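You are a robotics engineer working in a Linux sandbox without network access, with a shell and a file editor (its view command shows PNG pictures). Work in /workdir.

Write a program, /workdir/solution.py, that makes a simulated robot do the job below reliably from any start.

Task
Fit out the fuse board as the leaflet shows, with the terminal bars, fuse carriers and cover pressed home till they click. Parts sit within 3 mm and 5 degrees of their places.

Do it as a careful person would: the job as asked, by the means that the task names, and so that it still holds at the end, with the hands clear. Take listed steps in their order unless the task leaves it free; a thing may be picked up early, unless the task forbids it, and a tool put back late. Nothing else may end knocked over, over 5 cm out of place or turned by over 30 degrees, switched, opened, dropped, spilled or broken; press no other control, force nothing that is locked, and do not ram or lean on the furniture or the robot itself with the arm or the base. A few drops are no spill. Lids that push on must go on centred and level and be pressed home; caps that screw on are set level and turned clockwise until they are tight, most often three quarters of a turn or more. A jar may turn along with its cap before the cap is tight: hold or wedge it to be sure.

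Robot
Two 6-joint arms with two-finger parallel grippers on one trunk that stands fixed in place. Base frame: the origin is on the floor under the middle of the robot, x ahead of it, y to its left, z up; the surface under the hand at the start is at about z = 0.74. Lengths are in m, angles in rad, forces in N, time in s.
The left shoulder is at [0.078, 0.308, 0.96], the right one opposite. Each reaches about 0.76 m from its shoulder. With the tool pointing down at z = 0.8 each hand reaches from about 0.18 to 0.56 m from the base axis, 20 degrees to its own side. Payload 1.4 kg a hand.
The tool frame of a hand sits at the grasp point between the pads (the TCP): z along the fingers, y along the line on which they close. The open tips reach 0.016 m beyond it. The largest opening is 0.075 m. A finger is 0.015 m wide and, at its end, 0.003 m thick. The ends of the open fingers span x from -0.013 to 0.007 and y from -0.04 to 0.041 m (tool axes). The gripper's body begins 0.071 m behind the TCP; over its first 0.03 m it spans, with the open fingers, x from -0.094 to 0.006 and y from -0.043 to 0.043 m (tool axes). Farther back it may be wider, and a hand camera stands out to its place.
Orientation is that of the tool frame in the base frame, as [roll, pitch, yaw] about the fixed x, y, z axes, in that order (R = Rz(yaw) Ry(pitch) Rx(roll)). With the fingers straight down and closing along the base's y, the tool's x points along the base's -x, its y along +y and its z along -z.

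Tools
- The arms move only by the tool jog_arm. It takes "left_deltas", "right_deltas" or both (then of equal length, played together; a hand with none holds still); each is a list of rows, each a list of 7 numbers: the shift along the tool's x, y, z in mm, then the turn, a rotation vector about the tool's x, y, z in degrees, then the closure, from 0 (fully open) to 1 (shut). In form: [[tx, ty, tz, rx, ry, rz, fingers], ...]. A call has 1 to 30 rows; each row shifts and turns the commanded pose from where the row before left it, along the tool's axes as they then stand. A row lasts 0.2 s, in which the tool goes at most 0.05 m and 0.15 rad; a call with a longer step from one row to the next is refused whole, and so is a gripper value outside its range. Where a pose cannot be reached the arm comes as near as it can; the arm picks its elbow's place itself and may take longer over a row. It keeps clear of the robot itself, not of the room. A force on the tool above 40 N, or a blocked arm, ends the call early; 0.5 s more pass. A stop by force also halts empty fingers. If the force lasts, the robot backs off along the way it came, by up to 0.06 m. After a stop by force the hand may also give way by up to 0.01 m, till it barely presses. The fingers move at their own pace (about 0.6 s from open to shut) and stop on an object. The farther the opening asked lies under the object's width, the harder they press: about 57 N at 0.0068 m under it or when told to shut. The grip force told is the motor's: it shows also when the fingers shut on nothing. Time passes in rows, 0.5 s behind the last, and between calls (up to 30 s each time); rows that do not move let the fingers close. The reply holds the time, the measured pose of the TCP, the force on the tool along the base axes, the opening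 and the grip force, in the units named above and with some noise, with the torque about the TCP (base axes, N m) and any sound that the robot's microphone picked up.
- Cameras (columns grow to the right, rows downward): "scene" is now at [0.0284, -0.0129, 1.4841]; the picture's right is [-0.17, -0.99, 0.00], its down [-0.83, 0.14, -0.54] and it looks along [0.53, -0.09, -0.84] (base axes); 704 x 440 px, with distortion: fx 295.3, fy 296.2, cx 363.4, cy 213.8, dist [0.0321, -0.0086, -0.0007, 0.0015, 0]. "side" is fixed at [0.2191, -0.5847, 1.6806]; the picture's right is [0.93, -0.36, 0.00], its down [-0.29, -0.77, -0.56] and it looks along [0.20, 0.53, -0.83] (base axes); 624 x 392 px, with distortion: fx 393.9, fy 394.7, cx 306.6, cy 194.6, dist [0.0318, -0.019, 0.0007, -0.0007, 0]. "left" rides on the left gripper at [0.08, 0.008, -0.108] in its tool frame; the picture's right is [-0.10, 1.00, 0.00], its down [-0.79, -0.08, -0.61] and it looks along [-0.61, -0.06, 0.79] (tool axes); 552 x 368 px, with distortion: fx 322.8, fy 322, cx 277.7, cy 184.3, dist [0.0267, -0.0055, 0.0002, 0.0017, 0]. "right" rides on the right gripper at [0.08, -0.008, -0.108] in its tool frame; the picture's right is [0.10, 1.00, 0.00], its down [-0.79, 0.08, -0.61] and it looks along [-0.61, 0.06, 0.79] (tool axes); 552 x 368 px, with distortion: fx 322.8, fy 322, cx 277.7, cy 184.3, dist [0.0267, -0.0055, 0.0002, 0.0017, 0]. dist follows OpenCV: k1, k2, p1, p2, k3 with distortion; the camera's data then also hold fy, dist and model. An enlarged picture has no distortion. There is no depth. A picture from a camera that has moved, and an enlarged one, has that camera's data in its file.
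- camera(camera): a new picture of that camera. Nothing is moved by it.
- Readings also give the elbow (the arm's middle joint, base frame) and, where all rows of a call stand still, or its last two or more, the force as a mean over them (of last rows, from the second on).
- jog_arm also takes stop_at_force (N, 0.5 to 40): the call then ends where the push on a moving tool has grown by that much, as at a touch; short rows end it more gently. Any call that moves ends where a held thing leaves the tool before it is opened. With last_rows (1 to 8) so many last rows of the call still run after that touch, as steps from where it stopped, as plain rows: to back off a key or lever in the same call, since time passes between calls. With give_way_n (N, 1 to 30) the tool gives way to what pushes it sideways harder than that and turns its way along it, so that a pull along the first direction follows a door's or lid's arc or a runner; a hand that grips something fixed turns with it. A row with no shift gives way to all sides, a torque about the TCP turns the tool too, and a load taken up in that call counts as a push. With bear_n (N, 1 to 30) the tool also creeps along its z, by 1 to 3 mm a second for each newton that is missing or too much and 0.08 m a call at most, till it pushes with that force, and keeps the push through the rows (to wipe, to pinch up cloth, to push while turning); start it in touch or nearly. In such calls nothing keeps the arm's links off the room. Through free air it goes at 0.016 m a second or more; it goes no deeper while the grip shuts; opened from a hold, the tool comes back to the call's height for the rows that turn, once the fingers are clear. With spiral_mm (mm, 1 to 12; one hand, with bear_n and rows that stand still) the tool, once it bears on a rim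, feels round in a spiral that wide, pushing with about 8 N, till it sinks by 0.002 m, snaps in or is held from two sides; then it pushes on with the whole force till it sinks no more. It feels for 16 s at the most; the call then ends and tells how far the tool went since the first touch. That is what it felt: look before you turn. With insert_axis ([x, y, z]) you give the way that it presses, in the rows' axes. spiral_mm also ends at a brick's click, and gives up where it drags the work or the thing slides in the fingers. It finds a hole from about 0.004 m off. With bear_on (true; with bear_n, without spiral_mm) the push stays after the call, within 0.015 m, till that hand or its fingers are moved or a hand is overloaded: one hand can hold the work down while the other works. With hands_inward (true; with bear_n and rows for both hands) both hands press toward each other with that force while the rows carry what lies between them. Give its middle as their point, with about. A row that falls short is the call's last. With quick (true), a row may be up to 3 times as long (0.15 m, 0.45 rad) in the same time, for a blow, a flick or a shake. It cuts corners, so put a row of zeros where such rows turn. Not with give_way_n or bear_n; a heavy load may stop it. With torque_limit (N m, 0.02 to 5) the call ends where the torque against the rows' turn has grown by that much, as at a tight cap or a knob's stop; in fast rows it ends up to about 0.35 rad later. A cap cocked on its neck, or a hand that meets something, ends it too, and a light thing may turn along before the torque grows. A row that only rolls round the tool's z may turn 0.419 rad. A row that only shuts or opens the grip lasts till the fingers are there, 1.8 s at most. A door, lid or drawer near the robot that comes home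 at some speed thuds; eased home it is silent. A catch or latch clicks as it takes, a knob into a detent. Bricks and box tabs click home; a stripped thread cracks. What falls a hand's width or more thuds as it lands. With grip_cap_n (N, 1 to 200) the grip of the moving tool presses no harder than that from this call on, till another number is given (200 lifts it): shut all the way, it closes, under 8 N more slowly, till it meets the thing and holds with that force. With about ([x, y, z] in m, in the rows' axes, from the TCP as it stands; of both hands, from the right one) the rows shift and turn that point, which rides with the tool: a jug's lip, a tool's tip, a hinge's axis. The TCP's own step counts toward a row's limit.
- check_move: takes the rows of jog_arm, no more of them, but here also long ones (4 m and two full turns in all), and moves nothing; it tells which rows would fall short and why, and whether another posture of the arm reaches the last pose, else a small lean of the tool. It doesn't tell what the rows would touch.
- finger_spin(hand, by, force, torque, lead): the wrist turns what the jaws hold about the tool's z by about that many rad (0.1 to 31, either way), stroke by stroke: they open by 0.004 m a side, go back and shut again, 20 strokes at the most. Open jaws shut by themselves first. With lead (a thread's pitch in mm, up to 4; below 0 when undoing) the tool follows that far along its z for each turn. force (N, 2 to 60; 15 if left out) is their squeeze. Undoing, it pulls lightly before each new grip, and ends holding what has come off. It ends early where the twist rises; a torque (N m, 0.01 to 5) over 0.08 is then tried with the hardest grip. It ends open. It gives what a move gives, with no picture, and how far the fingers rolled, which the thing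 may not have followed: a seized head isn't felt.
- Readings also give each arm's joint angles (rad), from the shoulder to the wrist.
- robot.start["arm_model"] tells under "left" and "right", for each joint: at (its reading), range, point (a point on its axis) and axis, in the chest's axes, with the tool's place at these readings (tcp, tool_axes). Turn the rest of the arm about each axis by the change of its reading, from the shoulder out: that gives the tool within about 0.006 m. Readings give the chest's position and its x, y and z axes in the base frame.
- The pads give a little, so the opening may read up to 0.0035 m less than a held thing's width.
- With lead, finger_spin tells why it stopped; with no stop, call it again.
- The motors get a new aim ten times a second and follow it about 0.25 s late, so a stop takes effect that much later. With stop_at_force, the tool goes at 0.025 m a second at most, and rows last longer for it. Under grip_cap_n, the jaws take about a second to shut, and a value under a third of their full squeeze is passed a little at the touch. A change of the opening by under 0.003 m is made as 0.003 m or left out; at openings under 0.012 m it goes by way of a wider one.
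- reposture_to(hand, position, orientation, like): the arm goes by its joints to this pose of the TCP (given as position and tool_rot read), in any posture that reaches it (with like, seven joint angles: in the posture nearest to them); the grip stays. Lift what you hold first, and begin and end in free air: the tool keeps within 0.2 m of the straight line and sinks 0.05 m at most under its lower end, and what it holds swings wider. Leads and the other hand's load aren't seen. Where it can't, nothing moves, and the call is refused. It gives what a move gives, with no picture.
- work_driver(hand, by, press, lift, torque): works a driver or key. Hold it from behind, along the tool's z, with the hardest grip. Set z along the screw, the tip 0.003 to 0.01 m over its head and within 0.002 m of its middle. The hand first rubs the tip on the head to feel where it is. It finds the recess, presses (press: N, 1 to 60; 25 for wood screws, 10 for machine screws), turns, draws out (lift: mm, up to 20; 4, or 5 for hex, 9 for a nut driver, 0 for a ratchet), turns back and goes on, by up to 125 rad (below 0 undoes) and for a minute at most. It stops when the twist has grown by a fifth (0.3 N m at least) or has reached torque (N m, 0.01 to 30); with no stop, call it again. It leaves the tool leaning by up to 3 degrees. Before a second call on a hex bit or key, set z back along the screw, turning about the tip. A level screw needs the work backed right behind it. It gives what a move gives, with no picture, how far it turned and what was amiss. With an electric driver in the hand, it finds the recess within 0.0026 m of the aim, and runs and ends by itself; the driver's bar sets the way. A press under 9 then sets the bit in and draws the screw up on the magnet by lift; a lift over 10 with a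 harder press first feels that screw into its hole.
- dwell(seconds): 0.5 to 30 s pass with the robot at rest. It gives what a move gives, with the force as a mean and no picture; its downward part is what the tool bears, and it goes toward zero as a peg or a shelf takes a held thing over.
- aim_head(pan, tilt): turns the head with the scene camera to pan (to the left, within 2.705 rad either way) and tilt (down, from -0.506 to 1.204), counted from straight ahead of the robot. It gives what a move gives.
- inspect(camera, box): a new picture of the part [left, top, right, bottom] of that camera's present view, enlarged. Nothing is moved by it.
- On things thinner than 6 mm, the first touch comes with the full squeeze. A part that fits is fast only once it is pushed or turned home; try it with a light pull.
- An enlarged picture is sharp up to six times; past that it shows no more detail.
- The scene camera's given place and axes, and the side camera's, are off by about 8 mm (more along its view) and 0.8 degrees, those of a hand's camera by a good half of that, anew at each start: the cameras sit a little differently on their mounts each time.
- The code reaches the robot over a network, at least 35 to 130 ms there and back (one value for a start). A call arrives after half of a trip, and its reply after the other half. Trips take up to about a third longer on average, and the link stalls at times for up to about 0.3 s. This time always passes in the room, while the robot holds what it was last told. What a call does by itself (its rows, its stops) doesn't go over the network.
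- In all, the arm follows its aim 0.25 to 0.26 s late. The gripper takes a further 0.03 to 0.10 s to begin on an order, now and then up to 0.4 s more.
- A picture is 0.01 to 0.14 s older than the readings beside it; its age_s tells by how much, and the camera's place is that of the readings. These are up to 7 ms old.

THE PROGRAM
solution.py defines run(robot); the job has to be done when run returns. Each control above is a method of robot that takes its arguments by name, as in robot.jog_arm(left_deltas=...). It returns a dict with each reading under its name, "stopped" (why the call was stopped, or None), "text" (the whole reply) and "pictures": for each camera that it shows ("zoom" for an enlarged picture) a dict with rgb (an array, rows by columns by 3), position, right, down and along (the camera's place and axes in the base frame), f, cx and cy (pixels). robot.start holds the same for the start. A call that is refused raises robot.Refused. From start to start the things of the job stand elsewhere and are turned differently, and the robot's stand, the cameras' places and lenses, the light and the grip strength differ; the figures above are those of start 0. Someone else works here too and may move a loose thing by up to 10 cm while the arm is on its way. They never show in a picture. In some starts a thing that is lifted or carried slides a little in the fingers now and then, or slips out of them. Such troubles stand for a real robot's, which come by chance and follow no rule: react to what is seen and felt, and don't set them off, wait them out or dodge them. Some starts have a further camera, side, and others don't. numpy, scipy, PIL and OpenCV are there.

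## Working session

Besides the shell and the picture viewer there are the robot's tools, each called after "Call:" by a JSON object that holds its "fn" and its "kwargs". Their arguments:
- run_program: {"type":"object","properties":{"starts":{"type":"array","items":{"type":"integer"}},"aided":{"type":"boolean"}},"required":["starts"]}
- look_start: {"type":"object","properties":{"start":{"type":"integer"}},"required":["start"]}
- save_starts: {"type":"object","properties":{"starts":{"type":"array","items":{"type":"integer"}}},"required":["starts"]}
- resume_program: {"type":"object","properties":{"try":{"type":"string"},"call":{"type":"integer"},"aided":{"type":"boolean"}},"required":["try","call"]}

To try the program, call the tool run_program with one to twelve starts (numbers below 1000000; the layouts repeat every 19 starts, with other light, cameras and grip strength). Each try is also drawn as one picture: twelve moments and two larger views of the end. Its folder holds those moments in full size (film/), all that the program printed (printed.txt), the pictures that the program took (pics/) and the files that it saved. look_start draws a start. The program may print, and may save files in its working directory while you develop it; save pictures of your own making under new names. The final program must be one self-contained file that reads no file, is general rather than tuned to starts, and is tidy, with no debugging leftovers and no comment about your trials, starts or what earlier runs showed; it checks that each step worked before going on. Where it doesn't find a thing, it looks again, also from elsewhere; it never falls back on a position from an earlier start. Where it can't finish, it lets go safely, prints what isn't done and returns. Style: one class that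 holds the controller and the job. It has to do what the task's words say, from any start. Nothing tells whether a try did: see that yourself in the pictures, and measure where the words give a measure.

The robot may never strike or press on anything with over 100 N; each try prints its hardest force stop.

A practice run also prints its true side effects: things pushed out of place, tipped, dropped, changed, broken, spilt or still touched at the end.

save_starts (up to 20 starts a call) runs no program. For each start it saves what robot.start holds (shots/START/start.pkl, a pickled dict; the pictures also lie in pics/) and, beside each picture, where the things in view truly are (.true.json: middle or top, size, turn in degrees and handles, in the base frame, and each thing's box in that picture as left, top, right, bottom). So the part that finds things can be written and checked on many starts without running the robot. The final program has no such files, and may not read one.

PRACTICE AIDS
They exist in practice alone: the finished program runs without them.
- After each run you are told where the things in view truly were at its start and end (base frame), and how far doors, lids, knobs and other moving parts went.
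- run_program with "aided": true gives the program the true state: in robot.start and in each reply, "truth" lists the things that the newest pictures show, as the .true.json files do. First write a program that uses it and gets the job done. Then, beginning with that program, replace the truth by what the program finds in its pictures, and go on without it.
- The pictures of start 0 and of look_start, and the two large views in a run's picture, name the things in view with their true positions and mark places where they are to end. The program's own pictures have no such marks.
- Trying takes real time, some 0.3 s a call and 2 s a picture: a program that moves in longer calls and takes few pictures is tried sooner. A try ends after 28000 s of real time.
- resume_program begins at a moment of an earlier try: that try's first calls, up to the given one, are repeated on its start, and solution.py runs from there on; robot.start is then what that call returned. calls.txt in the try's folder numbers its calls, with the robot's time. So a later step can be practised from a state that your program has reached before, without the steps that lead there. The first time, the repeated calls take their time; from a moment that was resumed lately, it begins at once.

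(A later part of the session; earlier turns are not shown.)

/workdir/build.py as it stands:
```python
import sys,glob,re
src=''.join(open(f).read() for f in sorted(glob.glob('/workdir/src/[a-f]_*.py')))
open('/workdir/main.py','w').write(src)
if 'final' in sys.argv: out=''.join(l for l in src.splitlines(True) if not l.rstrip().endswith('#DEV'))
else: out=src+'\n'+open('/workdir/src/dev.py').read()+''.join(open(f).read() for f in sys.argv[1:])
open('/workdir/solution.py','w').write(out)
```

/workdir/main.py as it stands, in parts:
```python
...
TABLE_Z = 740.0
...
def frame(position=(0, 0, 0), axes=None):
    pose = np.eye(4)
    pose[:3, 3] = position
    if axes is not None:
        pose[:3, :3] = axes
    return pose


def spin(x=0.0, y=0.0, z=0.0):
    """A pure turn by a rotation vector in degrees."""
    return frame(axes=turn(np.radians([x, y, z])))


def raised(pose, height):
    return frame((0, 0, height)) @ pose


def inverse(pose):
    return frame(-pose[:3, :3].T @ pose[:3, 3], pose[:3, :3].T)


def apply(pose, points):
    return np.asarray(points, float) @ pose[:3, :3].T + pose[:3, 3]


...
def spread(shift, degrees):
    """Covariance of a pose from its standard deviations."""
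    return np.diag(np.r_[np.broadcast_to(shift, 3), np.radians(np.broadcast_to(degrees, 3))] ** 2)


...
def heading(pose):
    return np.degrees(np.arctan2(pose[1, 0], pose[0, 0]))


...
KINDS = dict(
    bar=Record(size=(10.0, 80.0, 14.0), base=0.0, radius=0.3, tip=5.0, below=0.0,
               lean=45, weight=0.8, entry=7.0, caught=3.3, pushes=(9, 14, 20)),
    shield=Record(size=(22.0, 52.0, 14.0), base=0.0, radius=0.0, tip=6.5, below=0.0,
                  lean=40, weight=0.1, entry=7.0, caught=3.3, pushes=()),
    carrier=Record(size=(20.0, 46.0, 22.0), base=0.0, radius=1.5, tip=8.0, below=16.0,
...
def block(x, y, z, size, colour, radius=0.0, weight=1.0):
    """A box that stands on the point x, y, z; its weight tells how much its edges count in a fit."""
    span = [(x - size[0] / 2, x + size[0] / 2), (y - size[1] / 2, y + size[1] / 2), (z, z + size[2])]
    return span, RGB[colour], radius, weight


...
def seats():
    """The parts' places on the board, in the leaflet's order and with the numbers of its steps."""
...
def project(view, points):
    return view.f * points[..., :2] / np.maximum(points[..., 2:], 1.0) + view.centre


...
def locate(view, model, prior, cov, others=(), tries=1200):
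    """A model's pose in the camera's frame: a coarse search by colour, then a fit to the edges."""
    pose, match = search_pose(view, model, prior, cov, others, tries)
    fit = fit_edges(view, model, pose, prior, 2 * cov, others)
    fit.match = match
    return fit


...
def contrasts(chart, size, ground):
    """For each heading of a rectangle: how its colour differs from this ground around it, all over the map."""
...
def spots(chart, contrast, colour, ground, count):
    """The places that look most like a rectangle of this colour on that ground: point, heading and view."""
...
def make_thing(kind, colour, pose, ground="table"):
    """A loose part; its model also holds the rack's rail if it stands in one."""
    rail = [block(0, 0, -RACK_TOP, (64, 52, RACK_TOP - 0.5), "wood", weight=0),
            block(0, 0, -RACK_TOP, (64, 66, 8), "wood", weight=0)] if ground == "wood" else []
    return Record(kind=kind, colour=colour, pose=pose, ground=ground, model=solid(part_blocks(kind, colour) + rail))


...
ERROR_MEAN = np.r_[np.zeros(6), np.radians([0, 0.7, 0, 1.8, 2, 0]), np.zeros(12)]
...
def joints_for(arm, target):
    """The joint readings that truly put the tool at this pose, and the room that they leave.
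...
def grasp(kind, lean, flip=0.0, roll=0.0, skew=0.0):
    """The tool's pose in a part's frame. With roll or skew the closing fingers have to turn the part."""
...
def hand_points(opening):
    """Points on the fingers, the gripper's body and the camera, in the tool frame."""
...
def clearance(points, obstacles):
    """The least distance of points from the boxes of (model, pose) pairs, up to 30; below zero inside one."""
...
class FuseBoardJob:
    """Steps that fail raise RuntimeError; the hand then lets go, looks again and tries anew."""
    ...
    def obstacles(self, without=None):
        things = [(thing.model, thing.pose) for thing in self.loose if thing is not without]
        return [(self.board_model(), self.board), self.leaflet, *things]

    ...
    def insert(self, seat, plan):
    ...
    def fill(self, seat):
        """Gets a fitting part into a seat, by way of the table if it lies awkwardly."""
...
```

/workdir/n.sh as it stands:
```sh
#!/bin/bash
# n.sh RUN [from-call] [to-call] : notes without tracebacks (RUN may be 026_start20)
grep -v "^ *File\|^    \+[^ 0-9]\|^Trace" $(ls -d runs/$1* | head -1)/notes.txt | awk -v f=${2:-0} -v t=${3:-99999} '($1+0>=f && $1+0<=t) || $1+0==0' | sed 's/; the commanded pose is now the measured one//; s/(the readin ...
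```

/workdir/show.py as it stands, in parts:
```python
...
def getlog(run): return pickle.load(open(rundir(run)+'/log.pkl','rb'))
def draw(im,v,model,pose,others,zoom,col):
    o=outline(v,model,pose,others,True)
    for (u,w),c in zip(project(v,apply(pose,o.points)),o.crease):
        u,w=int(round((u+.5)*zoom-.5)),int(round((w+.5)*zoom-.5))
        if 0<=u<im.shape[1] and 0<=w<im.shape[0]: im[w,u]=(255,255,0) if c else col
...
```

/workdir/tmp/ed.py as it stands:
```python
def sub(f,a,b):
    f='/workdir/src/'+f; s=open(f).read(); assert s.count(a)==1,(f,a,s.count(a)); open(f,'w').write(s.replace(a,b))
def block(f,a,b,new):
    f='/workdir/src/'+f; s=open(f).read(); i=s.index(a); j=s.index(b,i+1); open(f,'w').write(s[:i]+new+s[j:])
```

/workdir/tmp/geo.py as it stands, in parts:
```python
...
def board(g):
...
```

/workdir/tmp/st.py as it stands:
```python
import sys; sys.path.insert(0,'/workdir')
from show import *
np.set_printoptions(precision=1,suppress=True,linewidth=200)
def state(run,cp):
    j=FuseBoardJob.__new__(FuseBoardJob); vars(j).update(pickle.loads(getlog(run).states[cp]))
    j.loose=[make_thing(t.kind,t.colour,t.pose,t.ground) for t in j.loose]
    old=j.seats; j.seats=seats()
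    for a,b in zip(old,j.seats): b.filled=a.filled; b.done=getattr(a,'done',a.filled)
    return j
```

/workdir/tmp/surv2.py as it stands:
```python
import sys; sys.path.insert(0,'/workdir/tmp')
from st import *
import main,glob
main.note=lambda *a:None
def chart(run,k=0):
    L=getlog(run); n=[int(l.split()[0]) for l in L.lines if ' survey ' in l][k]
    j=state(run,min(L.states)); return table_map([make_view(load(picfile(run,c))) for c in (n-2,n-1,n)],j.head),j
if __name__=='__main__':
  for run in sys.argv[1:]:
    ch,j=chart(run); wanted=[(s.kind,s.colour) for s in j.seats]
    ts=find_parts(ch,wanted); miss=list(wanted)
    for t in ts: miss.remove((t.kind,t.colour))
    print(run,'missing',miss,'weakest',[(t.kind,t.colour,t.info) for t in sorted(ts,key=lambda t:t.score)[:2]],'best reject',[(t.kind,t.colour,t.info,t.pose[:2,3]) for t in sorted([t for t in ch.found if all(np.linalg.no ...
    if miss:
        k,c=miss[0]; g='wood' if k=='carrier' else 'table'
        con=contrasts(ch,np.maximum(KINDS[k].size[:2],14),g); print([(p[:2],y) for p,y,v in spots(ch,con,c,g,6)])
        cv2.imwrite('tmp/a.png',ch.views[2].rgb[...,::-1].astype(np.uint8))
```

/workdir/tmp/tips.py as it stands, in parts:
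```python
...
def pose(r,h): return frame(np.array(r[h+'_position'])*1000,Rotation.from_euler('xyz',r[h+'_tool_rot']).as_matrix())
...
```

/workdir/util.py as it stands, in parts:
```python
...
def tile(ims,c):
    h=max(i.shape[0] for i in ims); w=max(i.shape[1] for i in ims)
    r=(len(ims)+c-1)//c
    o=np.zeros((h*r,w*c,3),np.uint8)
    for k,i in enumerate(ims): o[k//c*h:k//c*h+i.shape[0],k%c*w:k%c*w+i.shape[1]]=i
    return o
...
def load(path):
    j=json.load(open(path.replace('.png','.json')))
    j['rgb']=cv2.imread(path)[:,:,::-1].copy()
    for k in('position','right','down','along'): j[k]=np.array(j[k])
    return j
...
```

View /workdir/tmp/a.png

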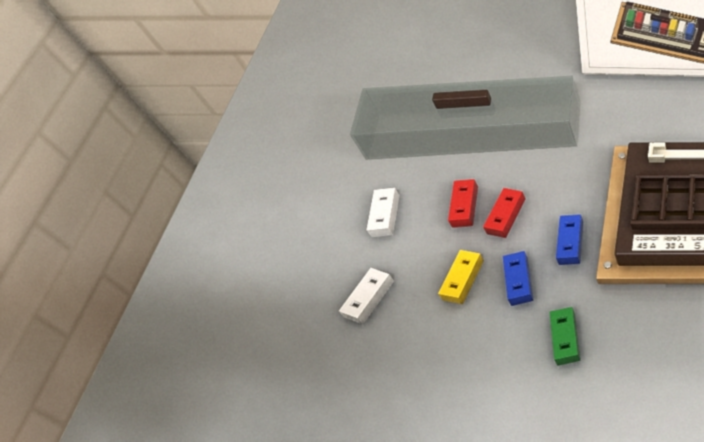

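```bash
cd /workdir && python3 - <<'E'
import sys; sys.path.insert(0,'tmp')
from surv2 import *
ims=[]
for run in ('026_start20','028_start56'):
    ch,j=chart(run); eye=ch.camera[:3,3]
    con=contrasts(ch,(20,46),'wood')
    for point,yaw,view in list(spots(ch,con,'red','wood',2)):
        x, y, _ = eye + (point - eye) * (740+24+11 - eye[2]) / (point[2] - eye[2])
        t=make_thing('carrier','red',frame((x,y,764))@spin(z=yaw),'wood')
        for sd in (8,14):
            fit=locate(view,t.model,inverse(ch.camera)@t.pose,spread((4,4,.3),(.1,.1,sd)),tries=300); p=ch.camera@fit.pose
            print(run,x,y,yaw,sd,fit.match,fit.quality,p[:3,3],heading(p))
        im=cv2.resize(view.rgb[...,::-1].astype(np.uint8),None,fx=4,fy=4); draw(im,view,t.model,fit.pose,[],4,(0,255,0))
        u,v=(project(view,fit.pose[:3,3])*4).astype(int); ims.append(im[v-150:v+150,u-150:u+150])
cv2.imwrite('tmp/a.png',tile(ims,4))
E
```

```text
026_start20 429.1294508285128 -256.55190540878635 96 8 0.6831655 0.7096774193548387 [ 428.9 -257.9  764. ] 95.50932372914168
026_start20 429.1294508285128 -256.55190540878635 96 14 0.6842291 0.7096774193548387 [ 428.9 -258.   764. ] 95.38210431502993
026_start20 523.5851668105522 -401.12698089149967 72 8 0.67035955 0.17857142857142858 [ 524.4 -402.5  764. ] 73.23956577421585
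026_start20 523.5851668105522 -401.12698089149967 72 14 0.6582125 0.6296296296296297 [ 526.5 -402.7  764. ] 94.84628089324774
028_start56 440.42253252800094 -239.00156683672625 96 8 0.68011755 0.7666666666666667 [ 438.5 -237.4  764. ] 94.02342725528771
028_start56 440.42253252800094 -239.00156683672625 96 14 0.6833645 0.7666666666666667 [ 438.5 -237.4  764. ] 93.78945794527583
028_start56 530.9534210092293 -383.4657505833673 72 8 0.6644099 0.2413793103448276 [ 531.9 -385.8  764. ] 74.5137621107059
028_start56 530.9534210092293 -383.4657505833673 72 14 0.68402284 0.7407407407407407 [ 533.1 -384.   764. ] 92.75655195828851
```

View /workdir/tmp/a.png

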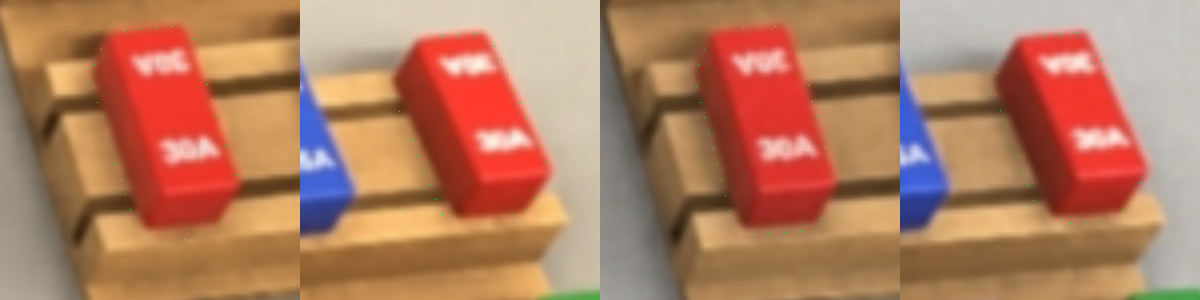

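```bash
cd /workdir && python3 - <<'E'
import sys; sys.path.insert(0,'tmp')
from ed import *
block('d_find.py','''                thing = make_thing(kind, colour, frame((x, y''','''                thing.pose, thing.spot''','''                thing, fits = make_thing(kind, colour, frame((x, y, TABLE_Z + height)), ground), []
                for other in (0, -20, 20):
                    fits.append(locate(view, thing.model, inverse(chart.camera) @ thing.pose @ spin(z=yaw + other),
                                       spread((4, 4, 0.3), (0.1, 0.1, 10)), tries=300))
                    if fits[-1].match < 0.55 or fits[-1].quality > 0.65:
                        break
                fit = max(fits, key=lambda fit: fit.match + 0.5 * fit.quality)
''')
E
python3 build.py; time python3 tmp/surv2.py 026_start20 028_start56 | cut -c1-250
cat > tmp/plans.py <<'E'
import sys; sys.path.insert(0,'/workdir')
import main; from main import *
import pickle,time
main.note=lambda *a:None
np.set_printoptions(precision=0,suppress=True,linewidth=200)
lay=pickle.load(open('/workdir/tmp/lay2.pkl','rb'))
def setup(s):
    job=FuseBoardJob.__new__(FuseBoardJob); vars(job).update(pickle.loads(lay[s])); job.seats=seats()
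    job.loose=[make_thing(t.kind,t.colour,t.pose,t.ground) for t in job.loose]
    if s==18: job.loose.append(make_thing('carrier','red',frame((533,-384,764))@spin(z=93),'wood'))
    return job
def desc(p):
    g=p.grip; return f'{p.arm.name[0]} lean{getattr(p,"lean",0)} roll{np.degrees(np.arcsin(abs(g[2,1]))):.0f} skew{np.degrees(np.arcsin(abs(g[1,1]))):.0f} room{joints_for(p.arm,p.thing.pose@g)[1]:.0f} c{p.cost:.0f}'
if __name__=='__main__':
  kinds=[a for a in sys.argv[1:] if not a.isdigit()] or list(KINDS)
  for s in [int(a) for a in sys.argv[1:] if a.isdigit()]:
    job=setup(s); o=[]
    def put_down(arm,spot): p=job.last; o.append(f'[relay {p.thing.pose[:2,3]} {desc(p)} to {p.spot[:2,3]} {heading(p.spot):.0f}]'); p.thing.pose=p.spot; job.loose.append(p.thing)
    def drag(p): o.append(f'[DRAG {p.thing.pose[:2,3]} {desc(p)} by {p.shift[:2]}]'); p.thing.pose=frame(p.shift)@p.thing.pose
    def pick(p): job.loose=[t for t in job.loose if t is not p.thing]; job.working=p.arm; job.last=p; return True
    def insert(seat,p): seat.filled=True; o.append(f'{p.arm.name[0]}{p.lean}/{p.cost:.0f}'+(f' r{np.degrees(np.arcsin(p.turned[2,0])):.0f}' if seat.kind=='bar' else ''))
    job.put_down,job.drag,job.pick,job.insert=put_down,drag,pick,insert
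    t=time.time()
    for seat in job.seats:
        if seat.kind not in kinds:
            seat.filled=True; job.loose.remove([t for t in job.loose if (t.kind,t.colour)==(seat.kind,seat.colour)][0]) if 0 else None
            job.loose=[t for t in job.loose if t.kind!=seat.kind]; continue
        try: job.fill(seat)
        except RuntimeError as e: o.append(f'FAIL {e};')
    print(s,*o,f't={time.time()-t:.0f}',flush=True)
E
(OMP_NUM_THREADS=1 OPENBLAS_NUM_THREADS=1 python3 tmp/plans.py 0 1 2 3 4 5 6 7 8 > tmp/p1.txt & OMP_NUM_THREADS=1 OPENBLAS_NUM_THREADS=1 python3 tmp/plans.py 9 10 11 12 13 14 15 16 17 18 > tmp/p2.txt; wait); cat tmp/p1.txt tmp/p2.txt
```

```text
026_start20 missing [] weakest [('carrier', 'red', (0.68, 0.69)), ('carrier', 'red', (0.68, 0.71))] best reject [('shield', 'white', (0.63, 0.52), array([673.5, 280.8])), ('shield', 'white', (0.67, 0.4), array([671.5, 317.4]))]
028_start56 missing [] weakest [('carrier', 'red', (0.69, 0.74)), ('carrier', 'red', (0.68, 0.77))] best reject [('shield', 'white', (0.55, 0.61), array([ 751.4, -183.9])), ('cover', 'brown', (0.52, 0.59), array([590.1, -30.8]))]
Still running in the background as job /tmp/bash_jobs.1000/635094c3efcf (pid 6793).
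real	0m35.011s
user	0m34.597s
sys	0m0.509s
```

```bash
cd /workdir && cat tmp/p1.txt tmp/p2.txt
```

```text
0 [relay [ 642. -402.] r lean40 roll0 skew20 room27 c105 to [ 360. -120.] -90] l44/52 r-2 [DRAG [ 677. -191.] r lean0 roll30 skew0 room24 c1298 by [-15.  -1.]] FAIL the brass bar cannot be got at; l10/0 l15/16 l15/16 l20/19 l25/21 l30/24 l35/26 l40/29 r52/35 r48/34 r40/26 r35/22 r30/19 r25/17 r20/14 r20/14 [relay [750. 300.] l lean56 roll0 skew0 room20 c62 to [470. 300.] 45] l25/8 t=56
1 [relay [ 634. -231.] r lean44 roll0 skew20 room25 c88 to [405. -60.] 0] l44/36 r-2 [DRAG [ 774. -260.] r lean0 roll58 skew0 room7 c1303 by [-135.    1.]] [DRAG [ 639. -258.] r lean0 roll22 skew0 room26 c1206 by [-30.   0.]] [DRAG [ 609. -258.] r lean0 roll22 skew0 room29 c1206 by [-15.   0.]] [DRAG [ 594. -258.] r lean0 roll22 skew0 room29 c1206 by [-15.   0.]] [DRAG [ 579. -257.] r lean0 roll22 skew0 room29 c1206 by [-15.   0.]] FAIL the brass bar cannot be got at; l10/0 l10/14 l15/16 l15/16 FAIL the red shield cannot be got at; l25/8 l30/24 l35/26 r52/34 r48/34 r40/26 r35/22 r30/19 r25/17 r20/16 r20/14 l30/20 t=112
2 [relay [ 595. -272.] r lean20 roll8 skew0 room19 c108 to [360.   0.] -45] l-35/62 r2 [DRAG [ 646. -367.] r lean0 roll26 skew0 room20 c1212 by [-30.  -4.]] [DRAG [ 616. -371.] r lean0 roll22 skew0 room20 c1209 by [-15.  -2.]] [DRAG [ 601. -373.] r lean0 roll22 skew0 room28 c1206 by [-15.  -2.]] [DRAG [ 586. -374.] r lean0 roll22 skew0 room41 c1206 by [-15.  -2.]] [DRAG [ 571. -376.] r lean0 roll22 skew0 room47 c1206 by [-15.  -2.]] [DRAG [ 557. -378.] r lean0 roll22 skew0 room47 c1206 by [-15.  -2.]] FAIL the brass bar cannot be got at; l10/0 l15/16 l15/16 l20/19 l25/21 l30/24 l35/26 l40/29 r52/46 r48/34 r40/27 r35/22 r30/19 r30/19 r25/17 r20/14 [relay [668. 345.] l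 lean40 roll0 skew0 room25 c48 to [470. 360.] -90] l25/8 t=106
3 [DRAG [ 609. -401.] r lean0 roll22 skew0 room36 c1206 by [-14.  -4.]] FAIL the brass bar cannot be got at; [relay [ 594. -406.] r lean20 roll0 skew0 room25 c81 to [ 405. -120.] 45] r-35/46 r-2 l15/12 l20/19 l20/19 l25/21 l30/24 l35/26 l40/29 l40/41 r52/31 r44/31 r40/26 r35/22 r30/19 r25/17 r20/14 r15/11 [relay [738. 318.] l lean56 roll0 skew0 room19 c60 to [360. 120.] -90] l30/10 t=54
4 [DRAG [ 682. -205.] r lean0 roll42 skew0 room6 c1367 by [-13.   7.]] FAIL the brass bar cannot be got at; FAIL the brass bar cannot be got at; l15/12 l15/16 l20/19 l20/19 l25/21 l30/24 l40/29 l40/41 r52/32 r48/34 r40/26 r35/22 r30/19 r25/17 r20/14 r20/14 FAIL the brown cover cannot be got at; t=55
5 [relay [ 609. -296.] r lean25 roll0 skew0 room25 c59 to [ 405. -120.] -90] l44/33 r-2 [DRAG [ 695. -209.] r lean0 roll38 skew0 room21 c1314 by [-29.   7.]] FAIL the brass bar cannot be got at; l10/0 l10/14 l10/16 l15/16 l20/19 l25/21 l30/24 l35/26 r52/31 r44/33 r40/26 r35/22 r30/19 r25/17 r20/14 r20/14 l30/21 t=59
6 [DRAG [ 668. -157.] r lean0 roll34 skew0 room25 c1284 by [-15.  -2.]] [relay [ 653. -158.] r lean44 roll13 skew20 room23 c134 to [ 405. -120.] 0] l44/55 r-2 FAIL the brass bar cannot be got at; l10/0 l15/16 l15/16 l20/19 l25/21 l30/24 l35/26 l40/29 r52/34 r48/34 r40/26 r35/22 r30/19 r25/17 r25/17 r20/14 [relay [719. 298.] l lean52 roll0 skew0 room23 c56 to [470. 300.] 45] l25/8 t=58
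7 [relay [ 686. -211.] r lean-10 roll20 skew0 room11 c129 to [ 405. -120.] 0] l44/43 r-2 [DRAG [ 749. -360.] r lean0 roll50 skew0 room20 c1258 by [-119.   18.]] [relay [ 630. -342.] r lean10 roll14 skew0 room24 c98 to [ 360. -120.] 45] r-35/39 r0 l10/10 l10/14 l15/16 l20/19 l25/21 l25/21 l30/24 l35/29 r52/31 r44/31 r35/24 r30/19 r25/17 r20/16 r20/14 r15/11 l30/20 t=53
8 [DRAG [ 663. -260.] r lean0 roll26 skew0 room27 c1236 by [-30.   1.]] FAIL the brass bar cannot be got at; [relay [ 633. -259.] r lean10 roll14 skew0 room24 c107 to [ 360. -120.] 45] r-35/49 r-2 l15/12 l15/18 l20/19 l25/21 l25/24 l30/24 l35/26 l40/30 r52/31 r44/31 r40/26 r35/22 r30/19 r25/17 r20/14 r15/11 [relay [648. 352.] l lean35 roll0 skew0 room26 c46 to [360. 120.] -90] l30/10 t=52
9 FAIL the brass bar cannot be got at; FAIL the brass bar cannot be got at; l10/11 l15/16 l20/19 l20/19 l25/21 l30/24 l35/26 l40/29 r52/34 r44/31 r40/26 r35/22 r30/19 r25/17 r20/14 r15/12 [relay [682. 306.] l lean40 roll0 skew0 room22 c48 to [360. 120.] -90] l25/8 t=48
10 [DRAG [ 650. -311.] r lean0 roll22 skew0 room25 c1206 by [-30.   5.]] [DRAG [ 620. -306.] r lean0 roll22 skew0 room45 c1206 by [-15.   2.]] [DRAG [ 605. -304.] r lean0 roll22 skew0 room45 c1206 by [-15.   2.]] [DRAG [ 590. -302.] r lean0 roll22 skew0 room45 c1206 by [-15.   2.]] [DRAG [ 575. -299.] r lean0 roll22 skew0 room46 c1206 by [-15.   2.]] FAIL the brass bar cannot be got at; FAIL the brass bar cannot be got at; l10/11 l15/16 l20/19 l20/19 l25/21 l30/24 l35/26 l35/55 r48/54 r44/31 r40/26 r35/22 r30/19 r25/17 r20/14 r15/11 [relay [670. 364.] l lean40 roll0 skew0 room34 c47 to [360. 120.] -90] l25/8 t=110
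11 [DRAG [ 551. -277.] r lean0 roll22 skew0 room58 c1206 by [-14.  -6.]] [DRAG [ 538. -283.] r lean0 roll22 skew0 room59 c1206 by [-14.  -6.]] [DRAG [ 524. -289.] r lean0 roll22 skew0 room60 c1206 by [-14.  -6.]] FAIL the brass bar cannot be got at; FAIL the brass bar cannot be got at; l15/12 l15/16 l20/19 l20/19 l25/21 l30/24 l35/26 l40/29 r52/43 r48/34 r44/31 r35/25 r35/22 r30/19 r25/17 r20/14 [relay [669. 264.] l lean35 roll0 skew0 room21 c48 to [470. 240.] 0] l25/8 t=78
12 [DRAG [ 568. -286.] r lean0 roll22 skew0 room44 c1206 by [-15.   3.]] [DRAG [ 553. -283.] r lean0 roll22 skew0 room45 c1206 by [-15.   3.]] [DRAG [ 538. -280.] r lean0 roll22 skew0 room45 c1206 by [-15.   3.]] FAIL the brass bar cannot be got at; FAIL the brass bar cannot be got at; l10/12 l35/26 l20/19 l20/19 l35/26 l30/24 l35/26 l40/29 [relay [ 349. -365.] r lean10 roll0 skew0 room51 c20 to [ 360. -120.] 0] l15/12 l48/34 r40/36 r35/22 r30/19 r25/17 r20/16 r20/14 [relay [750. 318.] l lean56 roll0 skew0 room15 c70 to [470. 300.] 45] l25/8 t=83
13 [relay [ 574. -390.] r lean-10 roll0 skew0 room15 c85 to [ 405. -120.] 0] l44/45 r-2 [relay [ 588. -249.] r lean10 roll8 skew0 room27 c94 to [ 360. -120.] 45] r-35/50 r-2 l10/10 l15/16 l15/16 l20/19 l25/21 l25/22 l30/25 l40/29 r52/45 r44/32 r40/26 r35/22 r30/19 r25/17 r20/14 r15/11 [relay [676. 312.] l lean40 roll0 skew0 room24 c49 to [470. 300.] 45] l25/8 t=44
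14 FAIL the brass bar cannot be got at; FAIL the brass bar cannot be got at; l15/12 l15/16 l20/19 l25/21 l25/21 l30/24 l35/26 l40/29 r52/32 r48/34 r40/26 r35/22 r30/19 r25/17 r20/14 r15/13 [relay [709. 282.] l lean56 roll0 skew0 room32 c58 to [470. 300.] 45] l25/8 t=41
15 [DRAG [ 565. -288.] r lean0 roll22 skew0 room39 c1206 by [-15.  -2.]] FAIL the brass bar cannot be got at; FAIL the brass bar cannot be got at; l15/12 l20/19 l20/19 l25/21 l30/24 l30/24 l35/26 l40/29 r48/67 r48/34 r40/26 r35/22 r30/19 r25/17 r20/14 r20/14 [relay [708. 301.] l lean52 roll0 skew0 room26 c58 to [470. 300.] 45] l30/10 t=52
16 [DRAG [ 722. -251.] r lean0 roll46 skew0 room8 c1352 by [-51. -32.]] [relay [ 671. -283.] r lean44 roll0 skew20 room25 c92 to [405. -60.] 0] l44/37 r-2 [DRAG [ 756. -354.] r lean0 roll50 skew0 room5 c1393 by [-87.  23.]] [DRAG [ 669. -331.] r lean0 roll26 skew0 room19 c1254 by [-29.   8.]] FAIL the brass bar cannot be got at; l10/0 l10/14 l15/16 l15/17 l20/19 l25/21 l30/24 l35/26 r52/33 r48/34 r40/26 r35/22 r30/19 r25/17 r20/15 r20/14 [relay [676. 352.] l lean35 roll0 skew0 room25 c44 to [470. 360.] -90] l20/5 t=84
17 [relay [ 665. -257.] r lean-10 roll20 skew0 room11 c130 to [ 405. -120.] 0] l44/45 r-2 FAIL the brass bar cannot be got at; l10/0 l10/16 l15/16 l20/19 l40/29 l25/23 l30/25 l40/29 r52/42 r48/34 r40/30 r35/24 r35/22 r30/19 r25/17 r20/14 [relay [665. 344.] l lean35 roll0 skew0 room22 c46 to [470. 360.] -90] l25/8 t=43
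18 [relay [ 682. -173.] r lean44 roll20 skew0 room24 c137 to [360.   0.] -45] l-35/59 r2 [DRAG [ 704. -346.] r lean0 roll34 skew0 room10 c1236 by [-88. -20.]] [DRAG [ 616. -366.] r lean0 roll26 skew0 room29 c1210 by [-15.  -3.]] FAIL the brass bar cannot be got at; l10/0 l15/16 l15/16 l20/19 l25/21 l30/24 l35/26 l40/29 r52/34 r48/34 r40/26 r35/22 r30/19 r25/17 r25/17 r20/14 l30/35 t=60
```

```bash
cd /workdir && python3 - <<'E'
import sys; sys.path.insert(0,'tmp')
from plans import *
job=setup(0); job.board=frame((540,0,740))@spin(z=-90)
for a in job.arms: a.error=ERROR_MEAN.copy()
thing=[t for t in job.loose if t.kind=='bar'][0]; around=job.obstacles()
leans=(-40,-30,-20,-10,0,10,20,30,40,44)
print('lean      ',*[f'{l:6d}' for l in leans])
for seat in job.seats[:2]:
  for arm in job.arms:
    for r in (0,4,8,12,16,20):
        row=[]
        for lean in leans:
            best=(-999,0)
            for flip,roll in product((0,180),(r,-r)):
                tool=raised(job.board@seat.pose@spin(z=flip)@spin(y=roll)@grasp('bar',lean),3)
                room=joints_for(arm,raised(tool,12))[1]; gap=clearance(apply(tool,hand_points(12)),around)
                if gap>0.5 and room>best[0]: best=(room,gap)
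            row.append('     .' if best[0]<0 else f'{best[0]:4.0f}/{min(best[1],9):.0f}')
        print(seat.name[-1],arm.name[0],f'roll{r:2d}',*row)
E
```

```text
lean          -40    -30    -20    -10      0     10     20     30     40     44
1 l roll 0    7/3    1/8      .      .      .      .      .      .      .    0/8
1 l roll 4   19/3   16/8    9/8    0/8      .      .      .    1/8   12/8   16/8
1 l roll 8   19/2   17/7   15/7   13/7    5/7      .    5/7   18/7   28/7   32/7
1 l roll12   19/2   17/7   15/7   13/7   10/7    6/7   21/7   34/7   44/7   45/7
1 l roll16   19/1   17/6   15/6   13/6   10/6   22/6   37/6   47/6   46/6   45/6
1 l roll20   19/1   18/5   15/6   13/6   19/6   38/6   49/6   47/6   45/6   45/6
1 r roll 0      .      .      .      .      .      .      .      .      .      .
1 r roll 4      .      .      .      .      .      .      .      .      .      .
1 r roll 8      .      .      .      .      .      .      .      .      .      .
1 r roll12      .      .      .      .      .      .      .      .      .      .
1 r roll16      .      .      .      .      .      .      .      .    0/6    8/6
1 r roll20      .      .      .      .      .      .      .      .   13/6   20/6
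2 l roll 0      .      .      .      .      .      .      .      .      .      .
2 l roll 4    4/3      .      .      .      .      .      .      .      .      .
2 l roll 8    4/2    4/7      .      .      .      .      .      .      .    5/7
2 l roll12    5/1    4/7    3/7      .      .      .      .      .   12/7   19/7
2 l roll16      .    5/6    3/6    1/6      .      .      .    9/6   26/6   32/6
2 l roll20      .    5/5    4/6    1/6      .      .    2/6   23/6   40/6   45/6
2 r roll 0    3/3      .      .      .      .      .      .      .      .      .
2 r roll 4   11/3    8/8      .      .      .      .      .      .    1/8    7/8
2 r roll 8   11/2   11/7    9/7      .      .      .      .    1/7   16/7   22/7
2 r roll12   11/1   11/7    9/7    7/7      .      .      .   17/7   31/7   36/7
2 r roll16      .   11/6    9/6    7/6    4/6      .   16/6   33/6   46/6   50/6
2 r roll20      .   11/5    9/6    7/6    4/6   11/6   31/6   47/6   52/6   52/6
```

```bash
cd /workdir && ./n.sh 026_start20 30 53; ./n.sh 026_start24 30 53 | grep -E "==|held|grip|loose"; grep -h -A14 "== relay" runs/02[0-5]*/notes.txt | grep -E "==|held|gripped" | head -12; python3 - <<'E'
import sys; sys.path.insert(0,'tmp')
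from st import *
for run,c in (('026_start20',44),('026_start24',44)):
    for n,name,k,r in getlog(run).calls:
        if c-6<=n<=c: 
            R=Rotation.from_euler('xyz',r['right_tool_rot']).as_matrix(); print(n,np.degrees(np.arcsin(R[2,1])).round(1),round(r['right_opening']*1000,1),end=' | ')
    print()
E
```

```text
  31    67 board 0.82 0.61 [1.0 -2.5 1.1 0.0 0.1 0.0] [0.1 0.4 0.3 0.1 0.1 0.1]
  33    73 board 0.84 0.81 [1.1 1.1 0.5 0.2 -0.3 -0.2] [0.2 0.3 0.2 0.2 0.1 0.1]
  34    74 checkpoint
  34    74 == relay [652.7 -229.5] right 15 24.00 73.72 [405.0 -120.0] 0.00
  38   101 loose 0.71 0.68 [2.7 4.0 -1.5 0.4 0.0 0.3]
  39   104   settle [-1.6 0.7 -2.4]
  40   104 loose 0.69 0.59 [-0.6 0.2 0.5 0.1 0.0 -0.2]
  41   107   settle [1.3 0.7 2.5]
  42   109   settle [0.1 1.0 -0.5]
  43   110 gripped [0.1 1.0 -0.5] 9.10
  45   113 held 0.65 0.65 [0.1 -1.8 -2.1 -0.4 0.8 0.3]
  49   123   settle [-0.2 -0.3 0.6]
  51   127 bear 2 (0, 0) [-0.3 0.1 2.4] [0.7 -0.0 2.1] [-0.0 -0.1 0.1] False
  52   127 eased [0.6 0.5 2.2]
  33    74 == relay [604.4 -300.4] right 15 24.00 45.57 [405.0 -120.0] 0.00
  36    98 loose 0.71 1.00 [0.3 1.9 0.1 0.1 0.0 0.0]
  40   104 loose 0.68 1.00 [-0.5 0.8 -0.1 0.2 0.0 -0.0]
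  42   109 gripped [-0.4 0.4 0.1] 9.10
  44   111 held 0.57 1.00 [0.1 -1.1 0.7 -0.2 0.1 -0.1]
  53   129 == terminal bar 1 left 40 24.00 25.00
  31    71 == relay [629.1 -409.8] right 35 24.00 93.49 [405.0 -120.0] 0.00
  39    98 gripped [-0.3 1.0 -1.4] 8.80
  41   100 held 0.84 0.95 [0.4 -0.7 -1.1 0.9 -0.4 0.6]
  49   118 == terminal bar 1 left 30 24.00 44.00
  60   144 gripped [0.7 -0.4 0.8] 9.20
  98   211 == relay [663.1 -198.3] right 35 34.00 129.98 [360.0 -120.0] 45.00
 112   254 gripped [0.2 1.4 0.9] 8.80
 114   256 held 0.78 0.95 [0.3 1.0 -0.4 -3.4 -0.2 0.2]
 123   278 == terminal bar 2 right -30 24.00 44.08
  31    71 == relay [629.1 -409.8] right 35 24.00 82.49 [405.0 -120.0] 0.00
  41   108 gripped [0.7 0.3 1.2] 8.80
  43   110 held 0.85 0.92 [0.4 -0.2 -1.3 1.0 -0.8 0.3]
39 -13.1 24.5 | 41 -13.7 24.5 | 42 -13.5 24.5 | 43 -13.9 9.1 | 44 -13.4 9.1 | 
38 0.8 24.0 | 39 0.2 24.0 | 41 0.6 24.0 | 42 0.8 9.1 | 43 1.2 9.1 | 
```

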